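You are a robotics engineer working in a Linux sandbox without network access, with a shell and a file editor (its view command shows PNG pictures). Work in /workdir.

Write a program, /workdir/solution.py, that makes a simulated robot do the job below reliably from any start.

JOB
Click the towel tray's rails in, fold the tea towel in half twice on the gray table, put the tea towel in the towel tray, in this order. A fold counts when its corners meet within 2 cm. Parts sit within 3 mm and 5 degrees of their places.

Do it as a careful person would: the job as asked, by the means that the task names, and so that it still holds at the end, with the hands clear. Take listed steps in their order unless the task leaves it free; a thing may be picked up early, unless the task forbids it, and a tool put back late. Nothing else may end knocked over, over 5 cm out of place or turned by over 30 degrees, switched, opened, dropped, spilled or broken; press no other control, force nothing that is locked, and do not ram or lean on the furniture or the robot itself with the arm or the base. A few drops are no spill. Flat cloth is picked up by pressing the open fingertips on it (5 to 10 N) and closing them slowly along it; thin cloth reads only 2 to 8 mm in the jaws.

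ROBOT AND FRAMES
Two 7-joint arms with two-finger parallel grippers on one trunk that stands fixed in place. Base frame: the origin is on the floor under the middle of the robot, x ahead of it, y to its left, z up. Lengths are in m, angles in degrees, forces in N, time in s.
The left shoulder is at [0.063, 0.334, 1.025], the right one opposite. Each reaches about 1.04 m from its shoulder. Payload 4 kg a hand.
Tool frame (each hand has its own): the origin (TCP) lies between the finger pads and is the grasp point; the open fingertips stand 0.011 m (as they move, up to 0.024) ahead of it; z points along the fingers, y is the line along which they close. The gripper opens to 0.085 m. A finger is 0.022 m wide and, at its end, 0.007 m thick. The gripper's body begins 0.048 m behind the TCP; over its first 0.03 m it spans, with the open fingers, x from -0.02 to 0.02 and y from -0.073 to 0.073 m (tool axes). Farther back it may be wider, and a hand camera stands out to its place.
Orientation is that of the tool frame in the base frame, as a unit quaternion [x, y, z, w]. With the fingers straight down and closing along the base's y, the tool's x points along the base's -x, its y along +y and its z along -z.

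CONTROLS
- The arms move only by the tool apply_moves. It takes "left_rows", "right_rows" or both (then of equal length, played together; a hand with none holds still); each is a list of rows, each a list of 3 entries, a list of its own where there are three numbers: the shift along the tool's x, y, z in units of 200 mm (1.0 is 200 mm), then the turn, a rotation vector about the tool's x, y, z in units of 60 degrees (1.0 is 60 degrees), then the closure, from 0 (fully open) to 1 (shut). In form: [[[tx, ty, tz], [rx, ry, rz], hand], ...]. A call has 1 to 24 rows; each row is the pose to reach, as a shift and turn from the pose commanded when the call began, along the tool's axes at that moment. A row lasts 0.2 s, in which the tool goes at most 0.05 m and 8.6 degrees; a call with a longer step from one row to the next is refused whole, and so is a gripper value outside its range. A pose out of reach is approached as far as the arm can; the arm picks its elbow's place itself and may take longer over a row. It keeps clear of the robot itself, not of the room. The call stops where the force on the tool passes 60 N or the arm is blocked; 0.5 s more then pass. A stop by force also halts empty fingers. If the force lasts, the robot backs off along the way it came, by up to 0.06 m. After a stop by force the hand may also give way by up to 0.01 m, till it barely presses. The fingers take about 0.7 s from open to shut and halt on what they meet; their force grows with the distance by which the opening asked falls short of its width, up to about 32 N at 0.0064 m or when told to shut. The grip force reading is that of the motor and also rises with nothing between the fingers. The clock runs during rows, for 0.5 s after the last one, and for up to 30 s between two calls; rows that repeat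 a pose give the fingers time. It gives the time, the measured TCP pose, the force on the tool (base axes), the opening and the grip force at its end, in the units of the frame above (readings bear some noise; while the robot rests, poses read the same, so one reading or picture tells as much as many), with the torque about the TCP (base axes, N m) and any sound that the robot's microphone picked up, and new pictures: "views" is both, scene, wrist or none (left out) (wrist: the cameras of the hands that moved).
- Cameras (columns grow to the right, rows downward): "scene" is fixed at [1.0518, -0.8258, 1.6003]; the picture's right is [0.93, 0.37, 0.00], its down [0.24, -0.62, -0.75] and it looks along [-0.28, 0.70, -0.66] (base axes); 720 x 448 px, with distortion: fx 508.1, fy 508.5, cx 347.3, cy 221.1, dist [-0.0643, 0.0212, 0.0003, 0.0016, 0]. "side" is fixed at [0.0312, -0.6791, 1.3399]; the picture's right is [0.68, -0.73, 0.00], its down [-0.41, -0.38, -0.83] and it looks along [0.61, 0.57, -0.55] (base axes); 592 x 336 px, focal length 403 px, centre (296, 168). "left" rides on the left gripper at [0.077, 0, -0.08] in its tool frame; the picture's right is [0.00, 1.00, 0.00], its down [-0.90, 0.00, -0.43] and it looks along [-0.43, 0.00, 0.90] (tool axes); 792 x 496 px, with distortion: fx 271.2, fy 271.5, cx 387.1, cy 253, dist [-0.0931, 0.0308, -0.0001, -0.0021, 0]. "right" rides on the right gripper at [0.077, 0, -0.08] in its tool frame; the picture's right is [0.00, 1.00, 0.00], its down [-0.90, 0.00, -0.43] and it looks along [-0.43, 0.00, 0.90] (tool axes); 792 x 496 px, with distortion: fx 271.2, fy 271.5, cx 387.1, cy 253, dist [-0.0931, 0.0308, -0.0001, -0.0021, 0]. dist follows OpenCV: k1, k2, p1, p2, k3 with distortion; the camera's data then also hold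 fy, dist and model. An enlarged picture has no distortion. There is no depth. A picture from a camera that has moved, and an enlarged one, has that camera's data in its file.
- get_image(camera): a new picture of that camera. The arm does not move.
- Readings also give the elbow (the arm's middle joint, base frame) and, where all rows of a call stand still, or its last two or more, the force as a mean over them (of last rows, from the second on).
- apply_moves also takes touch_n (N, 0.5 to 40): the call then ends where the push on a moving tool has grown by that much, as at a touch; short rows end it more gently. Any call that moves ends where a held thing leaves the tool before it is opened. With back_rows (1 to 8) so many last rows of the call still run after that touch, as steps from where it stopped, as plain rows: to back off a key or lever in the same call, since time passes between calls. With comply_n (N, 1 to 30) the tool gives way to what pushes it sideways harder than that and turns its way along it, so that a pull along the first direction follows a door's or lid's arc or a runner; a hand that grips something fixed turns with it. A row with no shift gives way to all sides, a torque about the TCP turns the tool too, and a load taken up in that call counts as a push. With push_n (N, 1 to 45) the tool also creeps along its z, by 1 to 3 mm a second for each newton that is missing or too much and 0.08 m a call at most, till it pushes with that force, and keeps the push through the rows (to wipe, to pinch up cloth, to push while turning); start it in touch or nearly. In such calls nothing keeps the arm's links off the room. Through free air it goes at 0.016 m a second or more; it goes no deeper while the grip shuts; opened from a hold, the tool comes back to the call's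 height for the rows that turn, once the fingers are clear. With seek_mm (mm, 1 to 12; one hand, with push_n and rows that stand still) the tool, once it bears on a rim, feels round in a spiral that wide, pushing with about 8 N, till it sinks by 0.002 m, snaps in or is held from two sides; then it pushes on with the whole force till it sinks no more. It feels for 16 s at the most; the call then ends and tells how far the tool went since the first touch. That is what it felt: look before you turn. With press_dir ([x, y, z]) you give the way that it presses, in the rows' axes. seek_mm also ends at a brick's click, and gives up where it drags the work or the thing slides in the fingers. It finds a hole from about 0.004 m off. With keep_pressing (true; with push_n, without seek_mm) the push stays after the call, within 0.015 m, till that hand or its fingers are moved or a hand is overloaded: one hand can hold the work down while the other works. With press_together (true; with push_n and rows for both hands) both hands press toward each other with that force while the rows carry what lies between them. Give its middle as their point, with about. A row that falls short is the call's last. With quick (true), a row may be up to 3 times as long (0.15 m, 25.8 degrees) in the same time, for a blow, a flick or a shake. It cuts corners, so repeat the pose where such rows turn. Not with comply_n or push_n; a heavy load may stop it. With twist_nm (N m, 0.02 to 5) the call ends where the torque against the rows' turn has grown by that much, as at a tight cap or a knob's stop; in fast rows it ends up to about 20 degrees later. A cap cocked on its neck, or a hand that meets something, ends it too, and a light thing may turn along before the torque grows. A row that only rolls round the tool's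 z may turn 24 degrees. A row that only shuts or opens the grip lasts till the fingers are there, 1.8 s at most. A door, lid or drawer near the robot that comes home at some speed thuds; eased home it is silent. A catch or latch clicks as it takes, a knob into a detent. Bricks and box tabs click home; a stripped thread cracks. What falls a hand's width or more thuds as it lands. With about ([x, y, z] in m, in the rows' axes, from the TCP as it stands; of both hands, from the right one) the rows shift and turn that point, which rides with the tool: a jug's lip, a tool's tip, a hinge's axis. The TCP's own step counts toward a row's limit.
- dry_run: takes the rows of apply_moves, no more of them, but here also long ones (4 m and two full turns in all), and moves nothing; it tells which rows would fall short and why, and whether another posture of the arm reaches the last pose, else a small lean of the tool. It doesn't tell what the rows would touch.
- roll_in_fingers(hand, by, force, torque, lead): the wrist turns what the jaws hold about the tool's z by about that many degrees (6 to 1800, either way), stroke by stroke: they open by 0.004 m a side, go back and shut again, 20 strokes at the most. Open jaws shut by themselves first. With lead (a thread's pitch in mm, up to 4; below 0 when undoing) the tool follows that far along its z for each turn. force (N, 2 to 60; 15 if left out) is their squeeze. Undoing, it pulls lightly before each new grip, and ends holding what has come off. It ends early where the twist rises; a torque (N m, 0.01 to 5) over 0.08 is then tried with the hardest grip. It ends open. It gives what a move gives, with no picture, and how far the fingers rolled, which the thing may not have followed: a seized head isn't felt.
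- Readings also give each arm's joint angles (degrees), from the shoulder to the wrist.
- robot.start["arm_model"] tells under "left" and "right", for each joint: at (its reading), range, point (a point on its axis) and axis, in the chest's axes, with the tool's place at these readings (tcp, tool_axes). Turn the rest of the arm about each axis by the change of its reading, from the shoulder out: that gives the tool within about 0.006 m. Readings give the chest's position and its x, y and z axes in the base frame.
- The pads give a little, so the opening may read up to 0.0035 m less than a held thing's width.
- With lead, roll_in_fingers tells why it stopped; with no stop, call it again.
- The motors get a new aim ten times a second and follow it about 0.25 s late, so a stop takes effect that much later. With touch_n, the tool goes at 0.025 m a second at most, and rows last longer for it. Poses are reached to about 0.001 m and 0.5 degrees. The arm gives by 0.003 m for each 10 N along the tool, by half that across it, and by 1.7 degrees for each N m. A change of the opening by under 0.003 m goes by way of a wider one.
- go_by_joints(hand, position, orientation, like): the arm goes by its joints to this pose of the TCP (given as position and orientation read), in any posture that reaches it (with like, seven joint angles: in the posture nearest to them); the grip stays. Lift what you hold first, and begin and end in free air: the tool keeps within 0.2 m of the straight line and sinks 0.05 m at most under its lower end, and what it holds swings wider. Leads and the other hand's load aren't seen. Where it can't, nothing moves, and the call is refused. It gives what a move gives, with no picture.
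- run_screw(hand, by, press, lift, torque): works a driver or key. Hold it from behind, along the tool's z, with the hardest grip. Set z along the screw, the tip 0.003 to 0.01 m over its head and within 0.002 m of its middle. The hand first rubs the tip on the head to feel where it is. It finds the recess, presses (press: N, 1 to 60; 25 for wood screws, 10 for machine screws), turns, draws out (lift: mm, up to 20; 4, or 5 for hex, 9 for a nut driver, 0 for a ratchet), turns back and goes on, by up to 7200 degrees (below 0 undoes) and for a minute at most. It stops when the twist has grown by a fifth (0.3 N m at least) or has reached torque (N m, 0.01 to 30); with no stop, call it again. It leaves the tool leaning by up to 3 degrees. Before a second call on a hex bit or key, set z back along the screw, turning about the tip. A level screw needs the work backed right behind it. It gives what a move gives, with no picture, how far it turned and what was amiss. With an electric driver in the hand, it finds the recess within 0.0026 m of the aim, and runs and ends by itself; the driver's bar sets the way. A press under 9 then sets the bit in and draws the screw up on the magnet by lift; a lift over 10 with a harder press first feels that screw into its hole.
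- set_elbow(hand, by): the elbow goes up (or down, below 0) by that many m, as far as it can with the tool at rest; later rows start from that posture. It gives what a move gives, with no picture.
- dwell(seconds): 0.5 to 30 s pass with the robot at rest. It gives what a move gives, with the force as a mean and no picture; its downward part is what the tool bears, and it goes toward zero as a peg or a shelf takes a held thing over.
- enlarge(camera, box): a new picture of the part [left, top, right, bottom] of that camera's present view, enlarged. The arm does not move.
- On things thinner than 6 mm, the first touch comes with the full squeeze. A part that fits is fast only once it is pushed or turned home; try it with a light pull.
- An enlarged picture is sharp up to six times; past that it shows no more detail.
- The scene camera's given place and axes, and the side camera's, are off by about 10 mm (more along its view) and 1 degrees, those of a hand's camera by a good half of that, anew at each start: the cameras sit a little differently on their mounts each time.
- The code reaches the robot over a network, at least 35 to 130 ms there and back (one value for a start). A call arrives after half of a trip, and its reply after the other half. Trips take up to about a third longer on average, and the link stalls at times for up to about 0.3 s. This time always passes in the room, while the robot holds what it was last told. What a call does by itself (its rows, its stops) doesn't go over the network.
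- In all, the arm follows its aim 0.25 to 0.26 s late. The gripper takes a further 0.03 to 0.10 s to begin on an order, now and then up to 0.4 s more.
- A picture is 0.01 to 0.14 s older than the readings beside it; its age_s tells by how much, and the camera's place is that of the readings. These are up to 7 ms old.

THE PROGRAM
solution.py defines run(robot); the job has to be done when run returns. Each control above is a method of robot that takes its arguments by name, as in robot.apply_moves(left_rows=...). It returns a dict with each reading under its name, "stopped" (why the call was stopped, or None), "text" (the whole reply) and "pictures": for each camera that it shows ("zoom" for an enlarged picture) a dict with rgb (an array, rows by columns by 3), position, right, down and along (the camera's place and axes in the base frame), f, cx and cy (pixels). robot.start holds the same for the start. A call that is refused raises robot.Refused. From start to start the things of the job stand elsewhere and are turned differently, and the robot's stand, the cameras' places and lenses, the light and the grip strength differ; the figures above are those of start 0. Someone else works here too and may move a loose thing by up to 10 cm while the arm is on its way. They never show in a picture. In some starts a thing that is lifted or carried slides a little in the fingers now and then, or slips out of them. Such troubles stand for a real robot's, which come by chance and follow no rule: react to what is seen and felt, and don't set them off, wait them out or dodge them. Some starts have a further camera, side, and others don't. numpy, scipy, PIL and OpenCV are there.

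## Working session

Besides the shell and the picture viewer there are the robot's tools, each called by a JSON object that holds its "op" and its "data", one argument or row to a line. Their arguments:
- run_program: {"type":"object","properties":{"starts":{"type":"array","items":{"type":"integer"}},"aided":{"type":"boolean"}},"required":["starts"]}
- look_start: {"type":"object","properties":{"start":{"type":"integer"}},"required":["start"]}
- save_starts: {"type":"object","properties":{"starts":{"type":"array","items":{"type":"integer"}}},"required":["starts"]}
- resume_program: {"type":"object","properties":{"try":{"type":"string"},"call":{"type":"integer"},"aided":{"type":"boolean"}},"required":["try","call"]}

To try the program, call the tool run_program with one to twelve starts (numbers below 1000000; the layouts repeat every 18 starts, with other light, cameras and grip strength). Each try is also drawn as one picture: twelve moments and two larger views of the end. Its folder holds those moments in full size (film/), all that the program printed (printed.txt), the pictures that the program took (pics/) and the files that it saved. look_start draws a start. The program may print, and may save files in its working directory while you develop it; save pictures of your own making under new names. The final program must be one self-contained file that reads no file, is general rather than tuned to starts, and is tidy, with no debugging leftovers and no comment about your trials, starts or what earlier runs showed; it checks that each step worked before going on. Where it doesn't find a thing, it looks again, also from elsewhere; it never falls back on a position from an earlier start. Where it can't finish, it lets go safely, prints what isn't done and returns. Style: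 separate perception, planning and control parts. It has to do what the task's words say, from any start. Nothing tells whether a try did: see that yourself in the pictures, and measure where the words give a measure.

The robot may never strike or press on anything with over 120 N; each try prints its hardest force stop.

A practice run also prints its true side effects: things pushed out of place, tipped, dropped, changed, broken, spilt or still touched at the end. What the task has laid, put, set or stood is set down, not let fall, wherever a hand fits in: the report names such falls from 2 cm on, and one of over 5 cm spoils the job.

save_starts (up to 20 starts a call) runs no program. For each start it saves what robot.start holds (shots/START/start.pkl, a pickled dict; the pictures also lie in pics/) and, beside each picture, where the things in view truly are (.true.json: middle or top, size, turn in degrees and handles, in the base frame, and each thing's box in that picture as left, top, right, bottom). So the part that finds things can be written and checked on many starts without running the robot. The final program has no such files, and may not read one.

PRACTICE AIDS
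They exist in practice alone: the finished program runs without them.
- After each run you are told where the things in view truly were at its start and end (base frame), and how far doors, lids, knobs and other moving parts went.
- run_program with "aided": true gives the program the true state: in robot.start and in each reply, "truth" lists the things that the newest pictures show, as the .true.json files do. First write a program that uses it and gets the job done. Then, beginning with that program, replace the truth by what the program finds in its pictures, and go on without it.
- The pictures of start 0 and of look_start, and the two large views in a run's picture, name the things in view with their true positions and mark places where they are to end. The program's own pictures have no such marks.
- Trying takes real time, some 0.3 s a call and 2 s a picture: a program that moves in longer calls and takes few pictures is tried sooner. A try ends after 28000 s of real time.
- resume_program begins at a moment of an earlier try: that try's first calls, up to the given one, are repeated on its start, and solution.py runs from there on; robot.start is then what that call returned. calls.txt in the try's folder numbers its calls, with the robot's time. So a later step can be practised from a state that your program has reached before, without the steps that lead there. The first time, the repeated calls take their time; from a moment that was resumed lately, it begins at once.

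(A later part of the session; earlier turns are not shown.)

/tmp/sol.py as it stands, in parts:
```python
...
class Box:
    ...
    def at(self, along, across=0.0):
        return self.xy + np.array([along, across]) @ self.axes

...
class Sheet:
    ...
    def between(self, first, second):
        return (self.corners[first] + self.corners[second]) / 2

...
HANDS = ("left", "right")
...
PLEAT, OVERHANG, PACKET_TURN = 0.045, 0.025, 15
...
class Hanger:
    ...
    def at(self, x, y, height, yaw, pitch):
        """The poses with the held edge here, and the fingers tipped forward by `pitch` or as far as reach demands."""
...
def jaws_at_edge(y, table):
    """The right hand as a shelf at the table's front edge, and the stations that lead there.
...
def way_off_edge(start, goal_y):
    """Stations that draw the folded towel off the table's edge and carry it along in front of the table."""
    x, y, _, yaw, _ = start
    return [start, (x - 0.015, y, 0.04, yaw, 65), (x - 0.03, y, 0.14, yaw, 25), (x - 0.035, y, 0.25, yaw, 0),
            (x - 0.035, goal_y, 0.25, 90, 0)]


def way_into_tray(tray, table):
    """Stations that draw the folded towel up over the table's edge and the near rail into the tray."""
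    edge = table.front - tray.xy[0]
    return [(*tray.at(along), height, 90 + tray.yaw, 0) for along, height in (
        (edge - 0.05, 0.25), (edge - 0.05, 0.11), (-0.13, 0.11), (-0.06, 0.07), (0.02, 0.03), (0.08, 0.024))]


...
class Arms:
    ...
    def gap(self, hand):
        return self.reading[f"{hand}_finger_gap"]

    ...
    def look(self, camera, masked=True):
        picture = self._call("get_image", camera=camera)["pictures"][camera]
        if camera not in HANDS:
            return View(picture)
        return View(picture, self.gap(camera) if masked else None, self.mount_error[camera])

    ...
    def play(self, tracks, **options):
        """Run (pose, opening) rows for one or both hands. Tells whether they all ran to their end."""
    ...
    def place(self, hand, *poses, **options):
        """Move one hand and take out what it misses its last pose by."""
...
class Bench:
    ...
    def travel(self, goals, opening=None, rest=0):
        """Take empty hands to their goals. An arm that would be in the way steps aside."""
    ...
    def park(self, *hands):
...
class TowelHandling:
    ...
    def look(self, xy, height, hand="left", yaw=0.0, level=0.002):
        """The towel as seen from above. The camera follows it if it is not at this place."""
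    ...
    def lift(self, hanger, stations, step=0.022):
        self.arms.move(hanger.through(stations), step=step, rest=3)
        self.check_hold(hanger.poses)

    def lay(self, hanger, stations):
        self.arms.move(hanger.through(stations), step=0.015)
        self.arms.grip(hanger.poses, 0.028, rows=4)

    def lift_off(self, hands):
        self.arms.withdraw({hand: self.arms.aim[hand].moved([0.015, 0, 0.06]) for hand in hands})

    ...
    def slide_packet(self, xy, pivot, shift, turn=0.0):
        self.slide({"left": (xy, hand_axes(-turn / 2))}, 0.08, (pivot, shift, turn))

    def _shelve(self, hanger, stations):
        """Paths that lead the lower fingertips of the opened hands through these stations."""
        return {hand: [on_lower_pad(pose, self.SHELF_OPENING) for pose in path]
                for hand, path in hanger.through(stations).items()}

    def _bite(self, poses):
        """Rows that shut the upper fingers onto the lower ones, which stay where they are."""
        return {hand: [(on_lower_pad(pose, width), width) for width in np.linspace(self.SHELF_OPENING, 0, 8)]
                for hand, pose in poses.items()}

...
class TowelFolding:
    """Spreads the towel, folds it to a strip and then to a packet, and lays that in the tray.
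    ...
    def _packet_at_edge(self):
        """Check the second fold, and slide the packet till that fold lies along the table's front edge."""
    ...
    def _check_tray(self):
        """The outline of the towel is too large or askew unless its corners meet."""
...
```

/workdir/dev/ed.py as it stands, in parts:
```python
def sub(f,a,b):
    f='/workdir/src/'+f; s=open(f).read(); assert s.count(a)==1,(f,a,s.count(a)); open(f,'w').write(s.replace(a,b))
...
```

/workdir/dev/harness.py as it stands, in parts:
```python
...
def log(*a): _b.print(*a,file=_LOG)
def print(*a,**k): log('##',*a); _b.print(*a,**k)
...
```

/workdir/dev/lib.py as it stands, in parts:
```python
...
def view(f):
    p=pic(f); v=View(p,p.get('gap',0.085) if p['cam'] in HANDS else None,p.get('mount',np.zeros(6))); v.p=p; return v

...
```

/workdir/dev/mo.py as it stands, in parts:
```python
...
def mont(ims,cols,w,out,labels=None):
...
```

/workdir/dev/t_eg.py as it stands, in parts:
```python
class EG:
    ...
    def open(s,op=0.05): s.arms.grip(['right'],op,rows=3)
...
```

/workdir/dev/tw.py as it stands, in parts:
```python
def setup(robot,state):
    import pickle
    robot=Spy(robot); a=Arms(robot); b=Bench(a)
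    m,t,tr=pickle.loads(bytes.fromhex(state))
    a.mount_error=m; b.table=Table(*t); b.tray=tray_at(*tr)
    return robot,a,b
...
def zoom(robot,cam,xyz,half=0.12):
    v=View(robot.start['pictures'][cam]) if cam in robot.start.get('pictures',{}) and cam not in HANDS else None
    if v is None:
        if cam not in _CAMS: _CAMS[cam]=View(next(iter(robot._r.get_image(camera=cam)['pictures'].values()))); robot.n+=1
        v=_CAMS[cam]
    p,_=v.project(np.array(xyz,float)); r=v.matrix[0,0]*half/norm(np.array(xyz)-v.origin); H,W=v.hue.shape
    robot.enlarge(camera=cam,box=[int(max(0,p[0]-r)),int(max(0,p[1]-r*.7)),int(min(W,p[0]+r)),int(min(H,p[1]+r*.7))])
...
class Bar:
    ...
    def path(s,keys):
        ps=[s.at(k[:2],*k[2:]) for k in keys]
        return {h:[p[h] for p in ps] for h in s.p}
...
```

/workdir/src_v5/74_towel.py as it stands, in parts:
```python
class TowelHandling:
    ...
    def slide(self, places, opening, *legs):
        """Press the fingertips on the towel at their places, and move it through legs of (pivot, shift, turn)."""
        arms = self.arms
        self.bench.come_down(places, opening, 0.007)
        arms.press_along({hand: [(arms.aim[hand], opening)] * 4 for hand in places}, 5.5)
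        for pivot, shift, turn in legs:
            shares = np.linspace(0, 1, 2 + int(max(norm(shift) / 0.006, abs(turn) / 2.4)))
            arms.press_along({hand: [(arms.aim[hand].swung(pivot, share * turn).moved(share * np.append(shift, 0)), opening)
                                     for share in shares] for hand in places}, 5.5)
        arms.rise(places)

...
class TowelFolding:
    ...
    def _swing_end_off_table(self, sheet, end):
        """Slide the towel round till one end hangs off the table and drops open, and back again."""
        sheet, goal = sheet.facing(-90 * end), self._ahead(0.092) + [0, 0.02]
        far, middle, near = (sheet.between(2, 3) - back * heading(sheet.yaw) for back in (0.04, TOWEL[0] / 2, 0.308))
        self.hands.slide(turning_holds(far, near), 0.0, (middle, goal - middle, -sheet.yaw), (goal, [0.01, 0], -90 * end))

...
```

View /workdir/v/m.png

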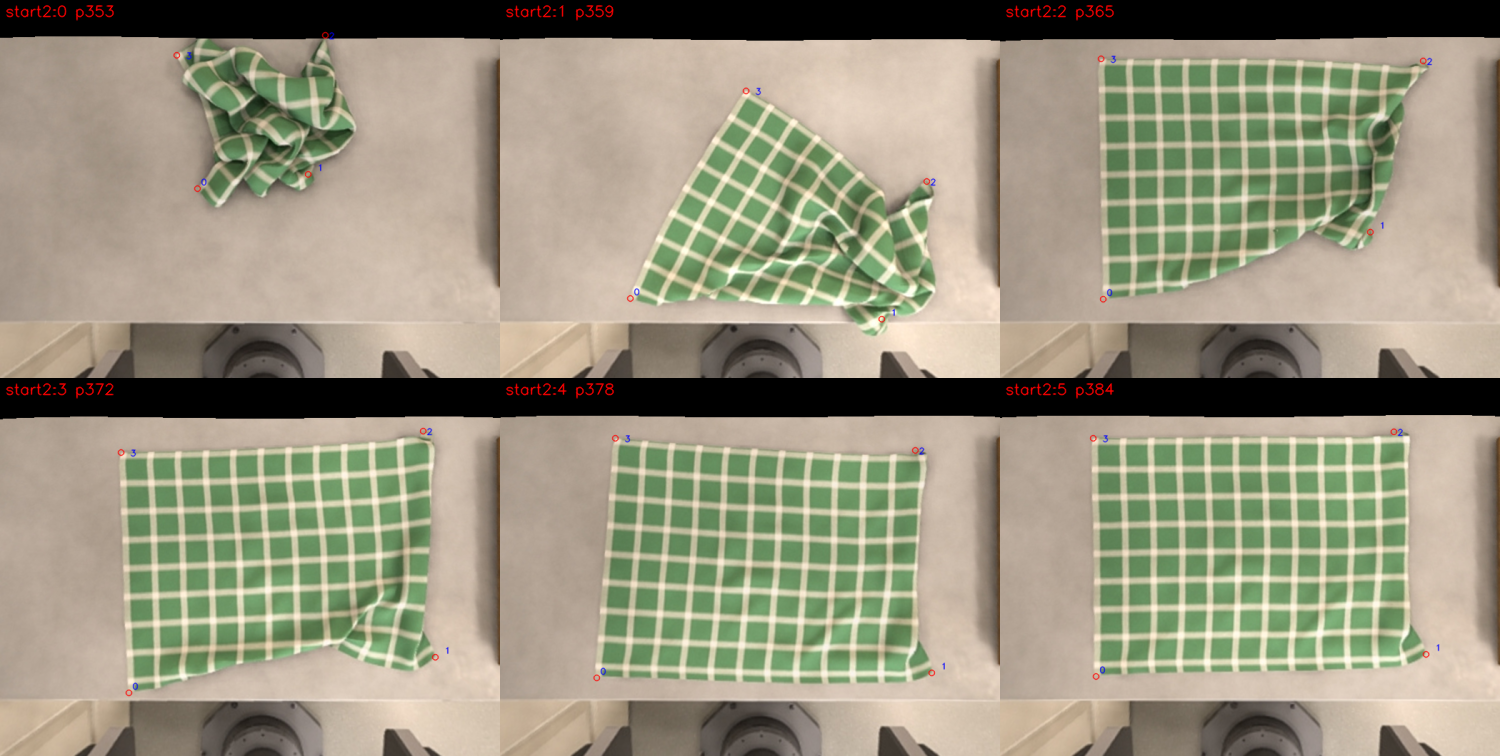

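```bash
cd /workdir && cat sp | head -30; for r in 7 13 17 45 1 3 4 5 6 8; do echo -n "$r: "; awk '/pull sweep/{f=1} f&&/get_image/{print $0; f=0}' runs/085_start$r/log.txt | cut -c1-170; done; ./sp 4 400 085_start7:7,11 085_start13:5 085_start17:6 085_start45:5 085_start1:5 085_start3:5 085_start4:5 085_start5:6 085_start6:6 085_start8:5
```

```text
#!/usr/bin/env python
# sp cols width RUN:i,j,k ... : the i-th spreading looks of runs
import sys,re; sys.path.insert(0,'/workdir/dev')
from lib import *
ims=[];names=[]
for a in sys.argv[3:]:
    r,n=a.split(':'); L=open(f'/workdir/runs/{r}/log.txt').read().split('\n'); ks=[int(L[i-1].split()[0]) for i,l in enumerate(L) if l.startswith('sheet 0')]
    for i in (range(len(ks)) if n=='' else map(int,n.split(','))):
        v=view(glob.glob(f'/workdir/runs/{r}/p{ks[i]:03d}_*.pkl')[0]); ims.append(ortho(v,0.42,0.95,-0.32,0.38)); names.append(f'{r[4:]}:{i} p{ks[i]}')
mo.mont(ims,int(sys.argv[1]),int(sys.argv[2]),'/workdir/v/m.png',names)
7: 293 get_image left towel [[0.509, 0.319, 0.741], [0.494, -0.081, 0.623], [0.582, -0.073, 0.741], [0.769, 0.245, 0.741]] open 0.68 top 0.774 
321 get_image left towel [[0.486, 0.308, 0.692], [0.488, -0.138, 0.623], [0.7, -0.21, 0.741], [0.767, 0.249, 0.741]] open 0.77 top 0.748 
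13: 282 get_image left towel [[0.485, 0.369, 0.688], [0.485, -0.062, 0.615], [0.68, -0.142, 0.741], [0.767, 0.317, 0.741]] open 0.73 top 0.747 
17: 292 get_image left towel [[0.492, 0.366, 0.678], [0.49, -0.068, 0.575], [0.631, -0.169, 0.741], [0.754, 0.279, 0.741]] open 0.66 top 0.751 
45: 397 get_image left towel [[0.488, 0.302, 0.691], [0.491, -0.145, 0.665], [0.628, -0.203, 0.741], [0.768, 0.243, 0.741]] open 0.68 top 0.772 
1: 280 get_image left towel [[0.485, 0.305, 0.69], [0.488, -0.13, 0.61], [0.674, -0.217, 0.741], [0.771, 0.247, 0.741]] open 0.74 top 0.749 
3: 505 get_image left towel [[0.492, 0.313, 0.691], [0.483, -0.115, 0.584], [0.645, -0.214, 0.741], [0.767, 0.237, 0.741]] open 0.7 top 0.747 
4: 528 get_image left towel [[0.49, 0.355, 0.689], [0.485, -0.073, 0.608], [0.669, -0.166, 0.741], [0.767, 0.291, 0.741]] open 0.73 top 0.747 
5: 356 get_image left towel [[0.489, 0.384, 0.688], [0.487, -0.061, 0.609], [0.671, -0.144, 0.741], [0.768, 0.315, 0.741]] open 0.73 top 0.747 
6: 388 get_image left towel [[0.48, 0.359, 0.685], [0.479, -0.083, 0.606], [0.677, -0.16, 0.741], [0.766, 0.306, 0.741]] open 0.74 top 0.748 
8: 327 get_image left towel [[0.486, 0.3, 0.687], [0.493, -0.143, 0.634], [0.696, -0.214, 0.745], [0.77, 0.251, 0.741]] open 0.76 top 0.748 
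```

View /workdir/v/m.png

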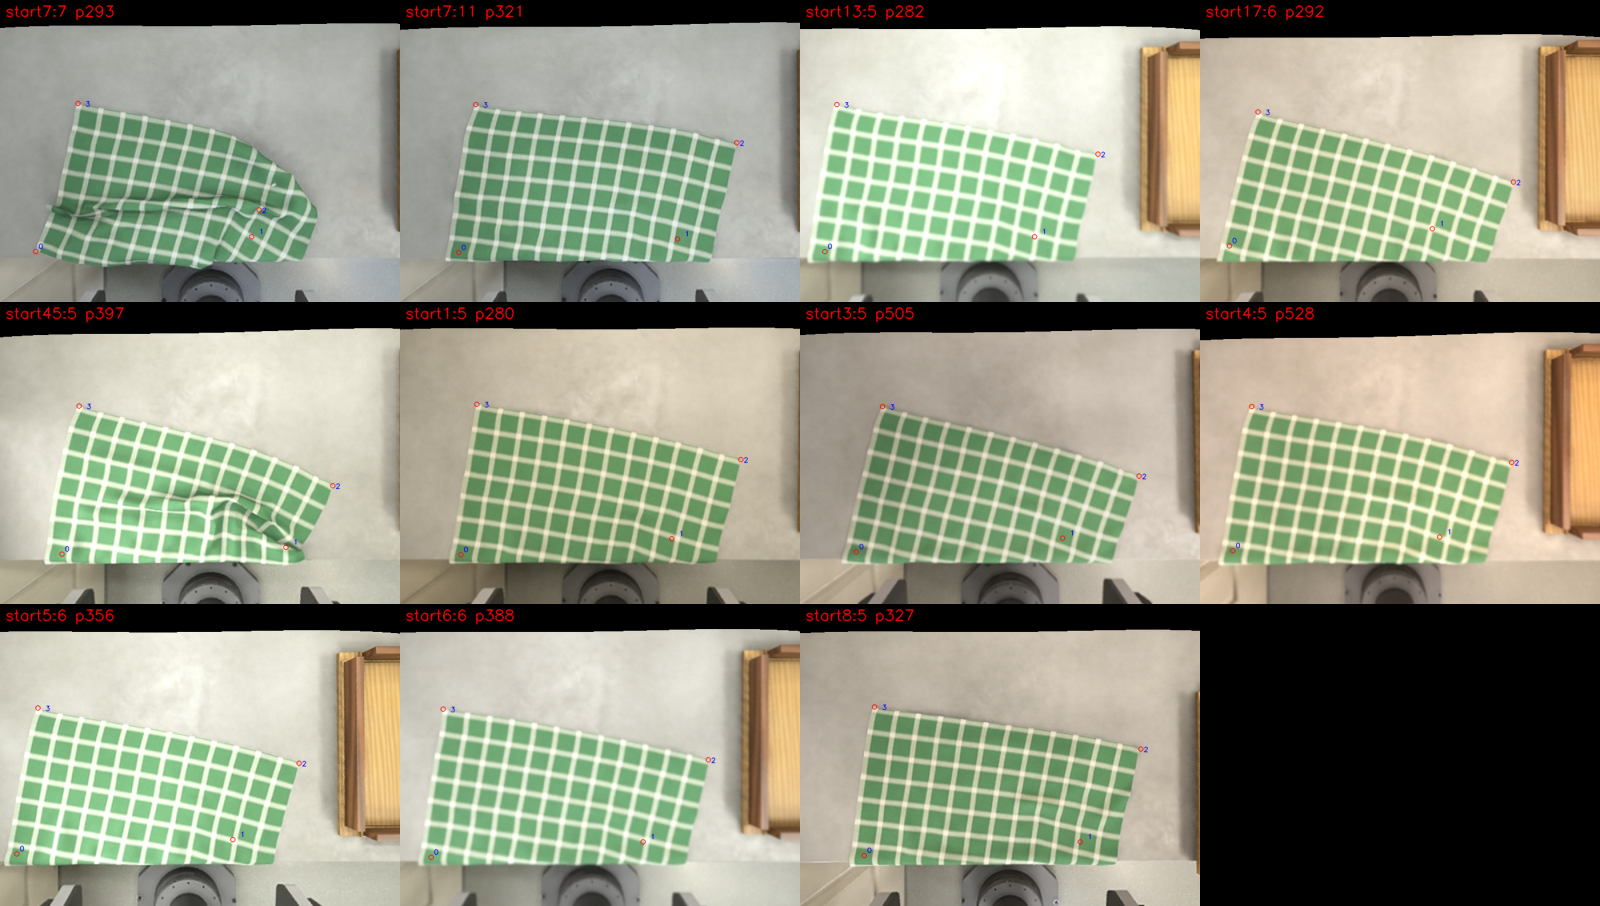

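```bash
cd /workdir && awk '/JAWS pat/{f=1} f' runs/085_start8/log.txt | sed 's/J\[[^]]*\]//g' | cut -c1-200 | head -42; for r in 7 13 15 17 45 1 3 4 5 6; do echo -n "$r: "; awk '/JAWS pat/{f=1} f' runs/085_start$r/log.txt | grep -o "R \[[^]]*\] F\[[^]]*\] g[0-9.]*" | grep -o "g0.0[01][0-9]*" | head -12| tr '\n' ' '; echo; done
```

```text
JAWS pat
392 t=800/1303  L [0.5807,0.3314,1.0346] F[-0.5,0.2,-0.8] g0.0001  
393 t=805/1308  R [0.5059,0.0875,0.8777] F[0.1,1.3,-0.2] g0.0499  
394 t=809/1314  R [0.4664,0.0853,0.7571] F[0.0,-0.1,0.7] g0.0499  
395 t=810/1315  R [0.4657,0.085,0.7614] F[0.6,-0.2,0.5] g0.0499  
396 t=811/1316  R [0.4673,0.0848,0.7604] F[-1.1,-0.3,-0.1] g0.0499  
397 t=814/1319  L [0.6281,0.0801,0.815] F[0.1,0.0,-0.3] g0.0806  
398 t=816/1323  L [0.6276,0.08,0.7577] F[-0.1,0.8,-0.9] g0.0806  
399 t=818/1332 {'push_n': 5.5} L [0.6285,0.0789,0.7556] F[-1.1,0.8,5.8] g0.0819  
400 t=821/1349 {'push_n': 5.5} L [0.5658,0.1118,0.7555] F[1.5,-0.8,5.2] g0.0821  
401 t=822/1358  L [0.5631,0.1146,0.8036] F[-0.2,-0.1,-0.3] g0.0801  
402 t=825/1372  R [0.4665,0.0823,0.7351] F[0.1,0.1,0.8] g0.0068  
403 t=827/1383  R [0.4662,0.0851,0.7616] F[-0.7,0.6,0.0] g0.0502  
404 t=829/1392  L [0.6282,0.08,0.8128] F[0.0,-0.1,-0.5] g0.0801  
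405 t=830/1398  L [0.6275,0.0802,0.7571] F[0.1,0.1,0.1] g0.0801  
406 t=832/1406 {'push_n': 5.5} L [0.628,0.0798,0.755] F[-1.3,0.6,5.3] g0.0815  
407 t=833/1413 {'push_n': 5.5} L [0.6227,0.0901,0.7546] F[0.7,-1.4,5.2] g0.0824  
408 t=834/1418  L [0.6205,0.0919,0.8015] F[0.5,0.0,-0.5] g0.0804  
409 t=837/1428  R [0.4659,0.0817,0.7353] F[-1.1,0.2,0.3] g0.0075  
410 t=839/1439  R [0.4668,0.0844,0.7593] F[0.0,0.0,-0.2] g0.0511  
411 t=841/1448  L [0.6273,0.0803,0.8145] F[0.0,-0.2,-1.2] g0.0804  
412 t=842/1456  L [0.6292,0.0802,0.7576] F[-0.2,1.0,-0.5] g0.0804  
413 t=844/1464 {'push_n': 5.5} L [0.6297,0.0804,0.7552] F[-1.2,0.6,5.5] g0.0816  
414 t=845/1471 {'push_n': 5.5} L [0.6235,0.0916,0.7537] F[0.5,-0.2,3.9] g0.0821  
415 t=846/1477  L [0.6241,0.0908,0.8034] F[-0.1,0.1,0.0] g0.0806  
416 t=849/1492  R [0.4676,0.0831,0.7361] F[-0.6,0.3,-0.1] g0.0104  
417 t=852/1505  L [0.5784,0.3301,1.0392] F[-0.6,0.4,0.6] g0.0806  
418 get_image right towel [[0.619, 0.234, 0.743], [0.628, 0.232, 0.748], [0.628, 0.234, 0.751], [0.616, 0.228, 0.741]] open 0.24 top 0.757 
JAWS 0.0104
419 t=858/1554  R [0.4502,-0.0713,1.0125] F[1.2,0.4,0.2] g0.0039  
420 t=863/1584  R [0.4485,-0.4505,1.013] F[-0.2,0.1,-0.9] g0.0039  
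421 t=867/1603  L [0.5674,-0.1677,0.9993] F[-0.4,0.3,0.2] g0.0853  
422 get_image left towel [[0.458, -0.363, 0.794], [0.473, -0.364, 0.809], [0.476, -0.363, 0.806], [0.438, -0.406, 0.784]] open 0.06 top 1.033 
423 t=871/1622  L [0.5791,0.3309,1.0347] F[0.0,-0.6,-0.5] g0.0853  
424 t=877/1655  R [0.5865,-0.4499,0.8268] F[-0.6,-0.1,-1.2] g0.0037  
425 t=879/1672  R [0.7122,-0.4511,0.7873] F[-0.2,-0.3,-0.4] g0.0037  
426 t=881/1681  R [0.7124,-0.4513,0.7868] F[0.3,1.0,0.1] g0.0279  
427 t=882/1686  R [0.7288,-0.4509,0.8486] F[-0.7,0.0,-1.4] g0.0279  
428 t=886/1690  L [0.579,0.3309,1.0347] F[-0.8,0.4,-0.4] g0.0853  | R [0.5827,-0.4472,0.9892] F[-0.3,0.4,-0.2] g0.0847  
429 get_image right towel [[0.528, -0.355, 0.752], [0.546, -0.348, 0.751], [0.544, -0.35, 0.75], [0.515, -0.391, 0.751]] open 0.27 top 0.776 
sheet 2 [[0.534, -0.358], [0.521, -0.518], [0.76, -0.53], [0.758, -0.364]] [0.16  0.166 0.239 0.224 0.284 0.283] rag 0.013
## Done: the rails are clicked in and the towel lies in the tray, folded twice.
7: g0.0115 g0.0051 g0.0046 g0.0041 g0.0041 g0.0041 g0.0041 g0.0041 
13: g0.0042 g0.0041 g0.0036 g0.0041 g0.0041 
15: g0.0037 g0.0037 g0.0037 g0.0037 g0.0037 
17: g0.0048 g0.0042 g0.0042 g0.0042 g0.0042 
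45: g0.0037 g0.0035 g0.0035 g0.0035 g0.0044 
1: g0.0044 g0.0037 g0.0037 g0.0037 g0.0037 g0.0037 
3: g0.0039 g0.0035 g0.0035 g0.0035 g0.0035 
4: g0.0035 g0.0035 g0.0035 g0.0035 g0.0035 
5: g0.0037 g0.0037 g0.0037 g0.0037 g0.0037 
6: g0.0043 g0.0037 g0.0037 g0.0037 g0.0037 
```

```bash
cd /workdir && cat > jw <<'EOF'
#!/usr/bin/env python
# jw cols width RUN... : wrist view at the tray bite
import sys,re; sys.path.insert(0,'/workdir/dev')
from lib import *
ims=[];names=[]
for r in sys.argv[3:]:
    L=open(f'/workdir/runs/{r}/log.txt').read().split('\n')
    for i,l in enumerate(L):
        if re.match(r'JAWS 0',l):
            k=int(L[i-1].split()[0]); v=view(glob.glob(f'/workdir/runs/{r}/p{k:03d}_*.pkl')[0]); ims.append(v.p['rgb'][:,150:650,::-1].copy()); names.append(f'{r[4:]} {l}')
mo.mont(ims,int(sys.argv[1]),int(sys.argv[2]),'/workdir/v/m.png',names)
EOF
chmod +x jw; ./jw 3 500 085_start8 085_start7 085_start17 085_start4 085_start5 085_start15
```

```text
(no output)
```

View /workdir/v/m.png

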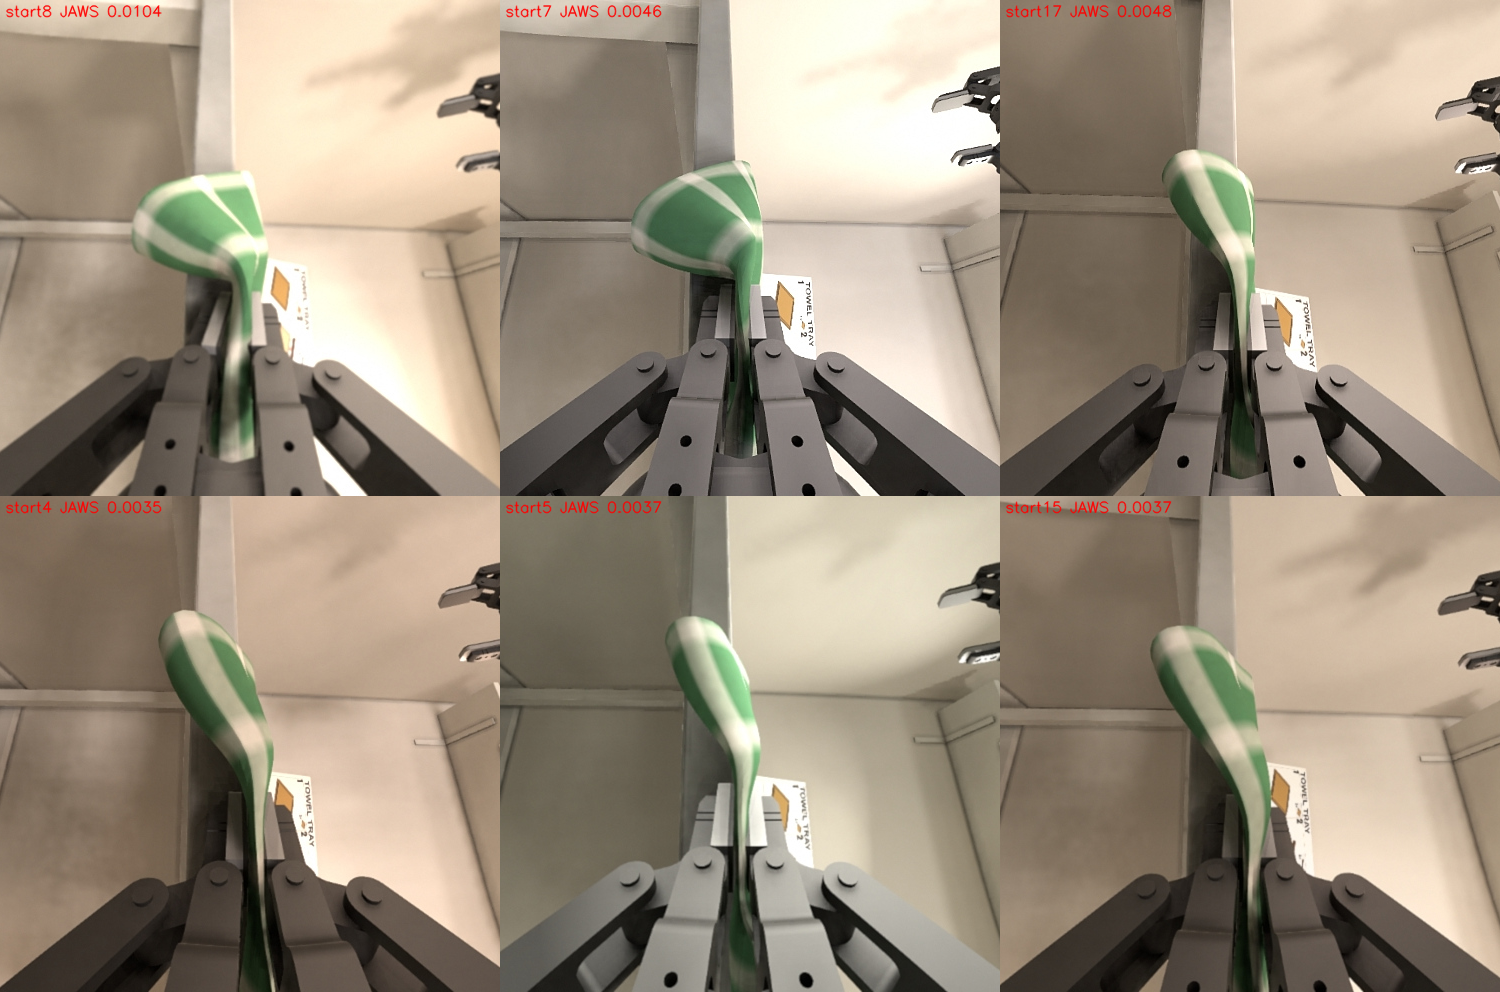

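```bash
cd /workdir && cat dev/r_s3.py && cat mkt && grep -n "^def \|^class " dev/tw.py && PYTHONPATH=dev python3 - <<'EOF'
from ed import *
sub('74_towel.py','''        """Slide the towel round till one end hangs off the table and drops open, and back again."""''','''        """Slide the towel round till one end hangs off the table and drops open, and back by more, since it lags."""''')
sub('74_towel.py','(goal, [0.01, 0], -90 * end))','(goal, [0.045, 0], -100 * end))')
sub('74_towel.py','''for hand in places}, 5.5)
        for pivot''','''for hand in places}, 7.5)
        for pivot''')
sub('74_towel.py','''for share in shares] for hand in places}, 5.5)''','''for share in shares] for hand in places}, 7.5)''')
EOF
./mkt 085_start2 < dev/r_s3.py
```

```text
def run(robot):
    robot,arms,bench=setup(robot,STATE); bench.filled_seats={0,1,2,3}; t=TowelFolding(bench); t.ATTEMPTS=1
    try: t.run()
    except Trouble as e: print(e)
#!/bin/bash
# mkt RUNDIR < test code : towel test with the state of that run
cd /workdir; (cat dev/tw.py; python -c "print('STATE=%r'%open('runs/$1/state.pkl','rb').read().hex())"; cat) | ./mk
1:def setup(robot,state):
7:def corners(robot):
9:def tip_len(opening): return 0.024-0.013*(opening/FULL_OPENING)**2.3
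10:def tip_pose(xy,h,axes,opening=0.0):
13:def lean_axes(hand,xys,yaw=None,h=0.06,least=0):
19:def top(b,y=0.08,x=0.64,h=0.36):
22:def push(a,tracks,n):
25:def drag2(b,moves,n=4,step=0.012,opening=0.0):
36:def hold(b,h,xy,n=8,least=0):
41:def rise(a,*hs,d=0.05): a.move({h:[a.aim[h].raised(d)] for h in hs},step=0.02)
42:def ins(c,i,d=0.018): return c[i]+d*unit(c.mean(0)-c[i])
43:def zoom(robot,cam,xyz,half=0.12):
51:def pinch(b,spec,n=6,rows=8):
59:def arc(p,q,ax0,ax1,peak,end=0.008,n=12):
66:def pinch(b,spec,n=6,rows=8):
74:def tent(p,q,y0,y1,l0,l1,end=0.006,n=12,bulge=0.15,slack=0.0):
81:def release(a,outs,op=0.03,wipe=0.04):
84:def lay_(P,axs,L,u,run=0.05,end=0.006,n=10):
91:def push(a,tracks,n):
93:def pinch2(b,P,ax,op,n=6,rows=8):
98:class Bar:
109:def dense(keys,n=4):
111:def edge_axes(h,roll,lam):
114:def edge_pose(h,p,roll,lam):
116:def bar_path(keys,half,lam):
118:def pinch1(t,h,xy,ax,op=0.045):
122:def shape(robot,tag,cam='scene',at=None,half=0.2):
```

{"op": "resume_program", "data": {
  "try": "085_start2",
  "call": 377,
  "aided": true
}}

```text
start 2: the program ran to its end; ended at 1034 s after 127 calls; force stops 0; side effects: none; picture: runs/086_start2/film.png
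truly, at the start (base frame, m): long rail middle [0.68, 0.41, 0.757], turned -96.0 degrees; long rail middle [0.699, 0.221, 0.757], turned -91.0 degrees; short rail middle [0.692, 0.325, 0.757], turned -10.0 degrees; short rail middle [0.707, -0.215, 0.757], turned -22.0 degrees; tea towel middle [0.777, 0.004, 0.758], its own corners [[0.686, 0.104, 0.741], [0.706, -0.051, 0.741], [0.901, -0.075, 0.742], [0.873, 0.133, 0.742]], 23% lying open; gray table top [0.845, -0.075, 0.74], turned -90.0 degrees; towel tray top [0.71, -0.45, 0.749], turned -90.0 degrees; towel tray middle [0.71, -0.45, 0.747], turned -90.0 degrees; door lever middle [0.339, 0.522, 1.021], turned to -0.0 degrees (shut 0.0, open 40.0)
truly, at the end (base frame, m): long rail middle [0.707, -0.327, 0.766], turned -90.0 degrees; long rail middle [0.708, -0.577, 0.766], turned 90.0 degrees; short rail middle [0.857, -0.451, 0.766], turned -90.0 degrees; short rail middle [0.557, -0.453, 0.766], turned -90.0 degrees; tea towel middle [0.731, -0.448, 0.754], its own corners [[0.62, -0.361, 0.754], [0.628, -0.365, 0.751], [0.627, -0.366, 0.75], [0.592, -0.424, 0.75]], 26% lying open; gray table top [0.845, -0.075, 0.74], turned -90.0 degrees; towel tray top [0.707, -0.452, 0.749], turned -90.0 degrees; towel tray middle [0.707, -0.452, 0.747], turned -90.0 degrees; door lever middle [0.339, 0.522, 1.021], turned to -0.0 degrees (shut 0.0, open 40.0)
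truly, parts that move: door lever turns from 0 (shut) to 40 (open) degrees: -0 at the start, -0 to -0 on the way, -0 at the end
the corners no longer meet
```

```bash
cd /workdir; ./tws 086_start2 | cut -c1-160; awk '/pull sweep/{f=1} f&&/get_image/{print $0; f=0}' runs/086_start2/log.txt | cut -c1-170; awk '/JAWS pat/{f=1} f' runs/086_start2/log.txt | sed 's/J\[[^]]*\]//g' | grep " R \|get_image" | cut -c1-170 | head -32; ./show 086_start2 3 520 $(grep get_image runs/086_start2/log.txt | tail -6 | cut -d' ' -f1)
```

```text
086_start2 m0.94 m0.93 
  32 0s 32
  p24 f0 [0.47  0.479 0.341 0.339 0.59  0.578] rag 0.009 open 0.99 
  p39 f1 [0.481 0.475 0.174 0.173 0.51  0.507] rag 0.010 gap 7 
  p48 f1 [0.172 0.17  0.467 0.463 0.491 0.499] rag 0.012 gap 8 
     JAWS[0.0025,0.0026] true [[942,4,743],[475,-5,744],[470,-9,744],[941,0,741]] 
     far[[0.767,-0.148],[0.762,0.025]][[0.771,-0.151],[0.763,0.029]] true [[760,21,743],[517,-6,981],[516,-10,989],[758,18,741]] 
  p72 f2 [0.182 0.176 0.237 0.242 0.302 0.296] rag 0.008 gap 10 [[-1,0,-5],[0,0,0],[2,-1,2],[-2,-3,-7]] 
  p81 f2 [0.182 0.174 0.241 0.244 0.302 0.299] rag 0.008 gap 10 [[0,0,-5],[0,0,0],[2,-1,2],[-2,-3,-7]] 
     JAWSpat true [[733,163,743],[734,164,748],[736,162,748],[731,160,741]] 
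     JAWS0.0068 true [[620,233,743],[620,232,749],[621,231,750],[620,229,741]] 
  p127 f2 [0.174 0.167 0.236 0.213 0.285 0.278] rag 0.020 gap 69 [[-8,4,3],[0,0,0],[-1,-1,-1],[-36,-59,-1]]  
18 get_image left towel [[0.462, 0.238, 0.727], [0.481, -0.112, 0.672], [0.701, -0.208, 0.741], [0.764, 0.262, 0.741]] open 0.73 top 0.774 
88 t=947/967  R [0.504,0.0877,0.8795] F[0.1,0.9,0.8] g0.0498  
89 t=951/970  R [0.4649,0.0865,0.7614] F[-0.8,0.2,-0.1] g0.0498  
90 t=952/971  R [0.4638,0.0869,0.7609] F[0.1,-0.3,-0.1] g0.0498  
91 t=953/972  R [0.4645,0.0873,0.7595] F[0.5,0.6,0.4] g0.0498  
98 t=967/1000  R [0.4646,0.0861,0.7343] F[-0.6,0.2,1.3] g0.0076  
99 t=970/1007  R [0.4649,0.0877,0.7594] F[0.3,0.6,-1.2] g0.0498  
106 t=980/1034  R [0.4652,0.0862,0.7353] F[-1.7,-0.8,3.4] g0.007  
107 t=982/1041  R [0.4647,0.0875,0.7593] F[-0.6,0.2,0.2] g0.0494  
113 t=992/1067  R [0.4645,0.0864,0.7338] F[-0.7,0.8,0.2] g0.0068  
115 get_image right towel [[0.62, 0.233, 0.743], [0.62, 0.232, 0.749], [0.621, 0.231, 0.75], [0.62, 0.229, 0.741]] open 0.24 top 0.755 
116 t=1002/1110  R [0.4485,-0.0531,1.0102] F[-0.7,-0.2,-0.1] g0.0035  
117 t=1008/1128  R [0.449,-0.4492,1.0127] F[0.2,0.4,-0.9] g0.0035  
118 t=1008/1130  R [0.449,-0.4491,1.0126] F[0.4,0.4,0.1] g0.0035  
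120 get_image left towel [[0.451, -0.36, 0.807], [0.464, -0.366, 0.813], [0.469, -0.365, 0.812], [0.428, -0.424, 0.781]] open 0.06 top 1.038 
122 t=1022/1177  R [0.5996,-0.4515,0.8601] F[0.3,-1.1,-0.9] g0.0035  
123 t=1025/1196  R [0.7812,-0.4521,0.7865] F[0.3,0.8,0.1] g0.0035  
124 t=1027/1205  R [0.7815,-0.4521,0.7862] F[0.2,0.4,0.4] g0.0274  
125 t=1029/1212  R [0.7946,-0.4505,0.8459] F[0.0,0.4,-0.4] g0.0274  
126 t=1033/1217  L [0.5795,0.3311,1.0379] F[-0.5,0.1,0.3] g0.085  | R [0.6561,-0.4499,0.9871] F[0.0,0.0,-0.2] g0.0851  
127 get_image right towel [[0.62, -0.361, 0.754], [0.628, -0.365, 0.751], [0.627, -0.366, 0.75], [0.592, -0.424, 0.75]] open 0.26 top 0.774 
```

View /workdir/v/m.png

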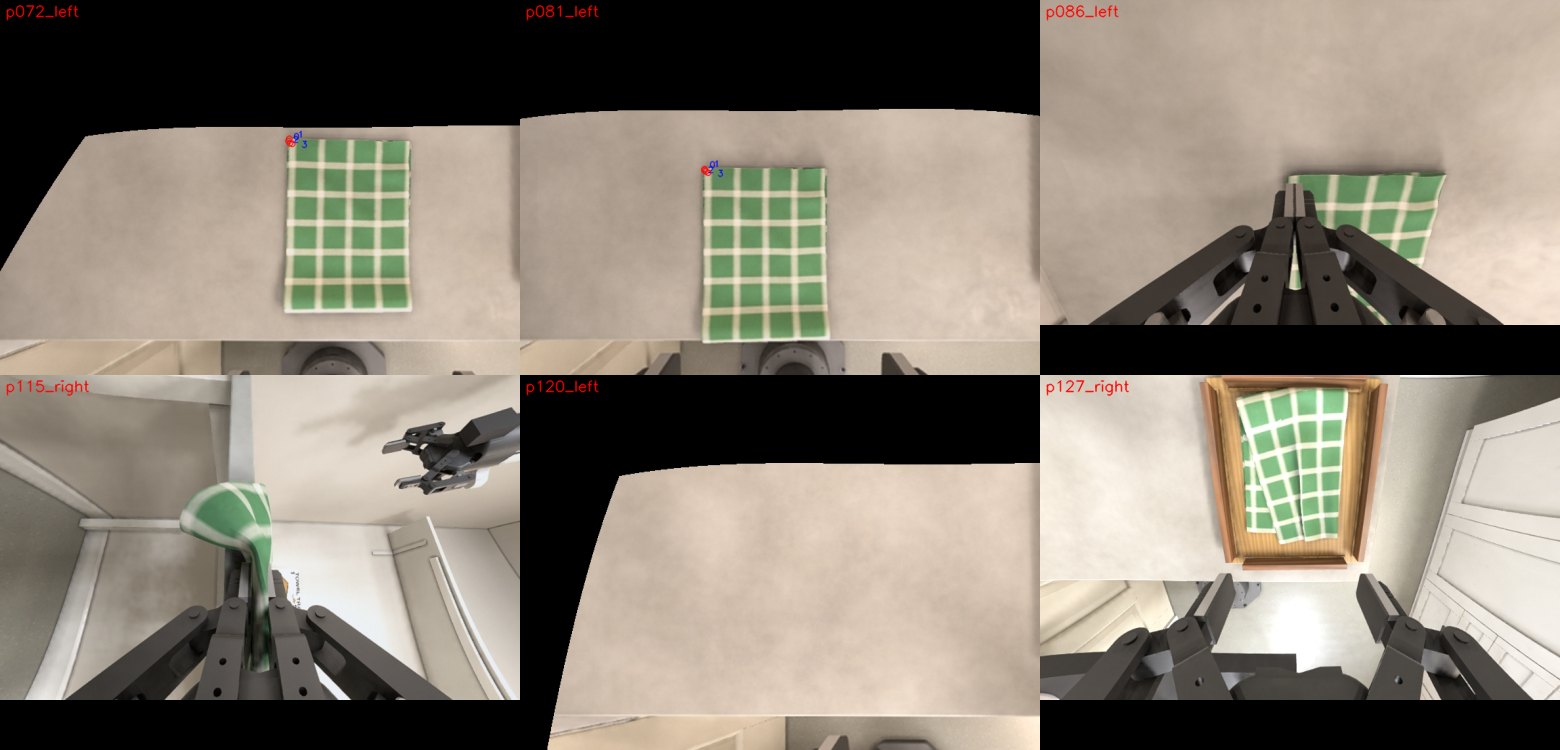

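```bash
cd /workdir && sed -n '1,6p;43,50p' dev/tw.py; wc -l runs/086_start2/calls.txt; sed -n '455,468p' runs/086_start2/calls.txt | cut -c1-120; grep -n "^8[0-8] " runs/086_start2/log.txt | cut -c1-100; grep "^sheet 2" runs/086_start2/log.txt; ls runs/085_start2/pics | grep side | head -2;  ls runs/085_start8/pics | grep side | head -2; ls runs/085_start7/pics | grep side | head -2; ls shots/2 shots/2/pics 2>/dev/null
```

```text
def setup(robot,state):
    import pickle
    robot=Spy(robot); a=Arms(robot); b=Bench(a)
    m,t,tr=pickle.loads(bytes.fromhex(state))
    a.mount_error=m; b.table=Table(*t); b.tray=tray_at(*tr)
    return robot,a,b
def zoom(robot,cam,xyz,half=0.12):
    v=View(robot.start['pictures'][cam]) if cam in robot.start.get('pictures',{}) and cam not in HANDS else None
    if v is None:
        if cam not in _CAMS: _CAMS[cam]=View(next(iter(robot._r.get_image(camera=cam)['pictures'].values()))); robot.n+=1
        v=_CAMS[cam]
    p,_=v.project(np.array(xyz,float)); r=v.matrix[0,0]*half/norm(np.array(xyz)-v.origin); H,W=v.hue.shape
    robot.enlarge(camera=cam,box=[int(max(0,p[0]-r)),int(max(0,p[1]-r*.7)),int(min(W,p[0]+r)),int(min(H,p[1]+r*.7))])
_CAMS={}
504 runs/086_start2/calls.txt
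455 925.6 s apply_moves
456 927.3 s apply_moves
457 929.9 s apply_moves
458 930.0 s get_image
459 934.2 s apply_moves
460 936.5 s apply_moves
461 937.9 s apply_moves
462 939.0 s apply_moves
463 939.1 s get_image
464 942.5 s apply_moves
465 947.1 s apply_moves
466 951.4 s apply_moves
467 952.4 s apply_moves
468 953.4 s apply_moves
94:80 t=930/946  L [0.6077,0.06,0.9818] F[0.4,0.0,-0.5] g0.0853 J[34,42,16,56,-9,78,-20] | R [0.5802
95:81 get_image left towel [[0.733, 0.163, 0.743], [0.733, 0.163, 0.748], [0.735, 0.162, 0.75], [0.7
97:82 t=934/950  L [0.7337,0.1557,0.8262] F[-0.1,-0.1,-1.2] g0.0 J[21,57,14,55,-11,59,-9] 
98:83 t=936/954  L [0.7317,0.157,0.7691] F[0.0,-0.6,1.0] g0.0 J[21,61,14,58,-13,52,-8] 
99:84 t=938/958 {'push_n': 7.5} L [0.7324,0.1569,0.7684] F[-1.0,0.9,6.5] g0.0 J[21,61,14,58,-13,52,-
100:85 t=939/961  L [0.7319,0.1568,0.8133] F[-0.8,-0.3,-0.2] g0.0 J[21,58,15,56,-12,57,-8] 
101:86 get_image left towel [[0.733, 0.163, 0.743], [0.734, 0.164, 0.748], [0.736, 0.162, 0.748], [0
103:87 t=942/964  L [0.5794,0.3294,1.0383] F[-0.1,-0.5,0.5] g0.0 J[13,13,16,98,-7,43,6] 
104:88 t=947/967  R [0.504,0.0877,0.8795] F[0.1,0.9,0.8] g0.0498 J[8,41,-36,104,6,8,75] 
sheet 2 [[0.537, 0.03], [0.54, -0.152], [0.777, -0.153], [0.779, 0.023]] [0.182 0.176 0.237 0.242 0.302 0.296] rag 0.008
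sheet 2 [[0.495, 0.171], [0.498, -0.011], [0.739, -0.007], [0.739, 0.167]] [0.182 0.174 0.241 0.244 0.302 0.299] rag 0.008
sheet 2 [[0.624, -0.36], [0.615, -0.534], [0.851, -0.533], [0.837, -0.366]] [0.174 0.167 0.236 0.213 0.285 0.278] rag 0.020
000_side.json
000_side.png
000_side.json
000_side.png
000_side.json
000_side.png
shots/2:
pics
start.pkl

shots/2/pics:
000_left.json
000_left.png
000_left.true.json
000_right.json
000_right.png
000_right.true.json
000_scene.json
000_scene.png
000_scene.true.json
000_side.json
000_side.png
000_side.true.json
```

```bash
cd /workdir && cat > dev/b_base.py <<'EOF'
def shelf(robot):
    robot,arms,bench=setup(robot,STATE); bench.filled_seats={0,1,2,3}; t=TowelFolding(bench); t.step=t._put_in_tray; h=t.hands
    sheet=t._packet_at_edge(); fold=sheet.between(0,1)
    hanger, stations = jaws_at_edge(fold[1], bench.table)
    bench.park(*HANDS)
    bench.travel(hanger.at(*stations[0]), opening=h.SHELF_OPENING)
    arms.place("right", *h._shelve(hanger, stations)["right"])
    return robot,arms,bench,t,h,fold,hanger,stations
def see(robot,arms):
    zoom(robot,'side',(0.47,0.08,0.74),0.11); arms.look('right'); log('GAP',arms.gap('right'))
def finish(t,hanger,station,robot=None):
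    bench,hands=t.bench,t.hands
    bench.park('left')
    lifting = way_off_edge(station, bench.tray.xy[1])
    for i in range(4):
        hands.lift(hanger, lifting[i:i+2]); log('GAP',t.arms.gap('right'))
        if robot and i==2: zoom(robot,'side',(0.45,0.08,0.9),0.22)
    hands.lay(hanger, lifting[-1:] + way_into_tray(bench.tray, bench.table))
    t.step = None
    hands.lift_off(["right"])
    try: t._check_tray()
    except Trouble as e: print(e)
EOF
cat > dev/b1.py <<'EOF'
def run(robot):
    robot,arms,bench,t,h,fold,hanger,stations=shelf(robot)
    bite = h._bite(hanger.at(*stations[-1]))
    see(robot,arms)
    h.slide_packet(fold + [0.13, 0], fold, [-(fold[0] - stations[-1][0] + 0.046), 0], PACKET_TURN)
    see(robot,arms)
    arms.play({'right':bite['right'][:6]+bite['right'][5:6]*2})
    see(robot,arms)
    arms.play({'right':bite['right'][6:]})
    see(robot,arms)
    finish(t,hanger,stations[-1],robot)
EOF
cat dev/b_base.py dev/b1.py | ./mkt 085_start2
```

```text
(no output)
```

{"op": "resume_program", "data": {
  "try": "086_start2",
  "call": 464,
  "aided": true
}}

```text
start 2: the program ran to its end; ended at 1010 s after 37 calls; force stops 0; side effects: none; picture: runs/087_start2/film.png
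truly, at the start (base frame, m): long rail middle [0.68, 0.41, 0.757], turned -96.0 degrees; long rail middle [0.699, 0.221, 0.757], turned -91.0 degrees; short rail middle [0.692, 0.325, 0.757], turned -10.0 degrees; short rail middle [0.707, -0.215, 0.757], turned -22.0 degrees; tea towel middle [0.777, 0.004, 0.758], its own corners [[0.686, 0.104, 0.741], [0.706, -0.051, 0.741], [0.901, -0.075, 0.742], [0.873, 0.133, 0.742]], 23% lying open; gray table top [0.845, -0.075, 0.74], turned -90.0 degrees; towel tray top [0.71, -0.45, 0.749], turned -90.0 degrees; towel tray middle [0.71, -0.45, 0.747], turned -90.0 degrees; door lever middle [0.339, 0.522, 1.021], turned to -0.0 degrees (shut 0.0, open 40.0)
truly, at the end (base frame, m): long rail middle [0.707, -0.327, 0.766], turned -90.0 degrees; long rail middle [0.708, -0.577, 0.766], turned 90.0 degrees; short rail middle [0.857, -0.451, 0.766], turned -90.0 degrees; short rail middle [0.557, -0.453, 0.766], turned -90.0 degrees; tea towel middle [0.616, -0.445, 0.761], its own corners [[0.527, -0.364, 0.755], [0.535, -0.366, 0.751], [0.54, -0.365, 0.742], [0.526, -0.368, 0.756]], 22% lying open; gray table top [0.845, -0.075, 0.74], turned -90.0 degrees; towel tray top [0.707, -0.452, 0.749], turned -90.0 degrees; towel tray middle [0.707, -0.452, 0.747], turned -90.0 degrees; door lever middle [0.339, 0.522, 1.021], turned to -0.0 degrees (shut 0.0, open 40.0)
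truly, parts that move: door lever turns from 0 (shut) to 40 (open) degrees: -0 at the start, -0 to -0 on the way, -0 at the end
the corners no longer meet
```

```bash
cd /workdir; grep "GAP\|sheet\|left the" runs/087_start2/log.txt | cut -c1-200 | tr '\n' ' '; tail -12 runs/087_start2/log.txt | sed 's/J\[[^]]*\]//g' | cut -c1-170;  ./show 087_start2 4 480
```

```text
sheet 2 [[0.495, 0.171], [0.497, -0.011], [0.739, -0.007], [0.739, 0.167]] [0.182 0.174 0.242 0.244 0.302 0.301] rag 0.008 GAP 0.0501 15 t=970/435  L [0.5674,0.1132,0.7782] F[0.3,0.4,0.6] g0.0802 J[30,49,13,83,-13,48,-20] ['stopped in row 3 (left hand): the held thing left the tool; the commanded pose is now the measured one'] GAP 0.0501 GAP 0.0146 GAP 0.0036 GAP 0.0036 GAP 0.0036 GAP 0.0036 GAP 0.0036 sheet 2 [[0.526, -0.358], [0.536, -0.534], [0.731, -0.532], [0.731, -0.364]] [0.176 0.168 0.195 0.206 0.269 0.259] rag 0.008 29 enlarge side towel [[0.409, 0.159, 0.793], [0.427, 0.169, 0.796], [0.427, 0.173, 0.795], [0.41, 0.15, 0.794]] open 0.04 top 1.032 
30 t=992/547  R [0.4466,-0.3418,1.0103] F[0.8,0.7,0.1] g0.0036  
31 t=994/555  R [0.4461,-0.4519,1.0103] F[-0.8,0.1,-0.1] g0.0036  
GAP 0.0036
32 t=1000/578  R [0.5787,-0.4507,0.8118] F[-0.2,0.0,2.2] g0.0036  
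33 t=1002/591  R [0.6777,-0.4506,0.7861] F[-0.8,0.2,3.8] g0.0036  
34 t=1004/599  R [0.6779,-0.4504,0.7845] F[0.7,-0.1,0.2] g0.0279  
35 t=1006/604  R [0.6934,-0.4515,0.8453] F[-0.3,-0.8,-0.7] g0.0279  
36 t=1010/606  L [0.5792,0.3312,1.0366] F[-0.2,0.3,0.1] g0.085  | R [0.5466,-0.4503,0.9839] F[-0.9,0.4,0.0] g0.0853  
37 get_image right towel [[0.527, -0.364, 0.755], [0.535, -0.366, 0.751], [0.54, -0.365, 0.742], [0.526, -0.368, 0.756]] open 0.22 top 0.792 
sheet 2 [[0.526, -0.358], [0.536, -0.534], [0.731, -0.532], [0.731, -0.364]] [0.176 0.168 0.195 0.206 0.269 0.259] rag 0.008
## the corners no longer meet
```

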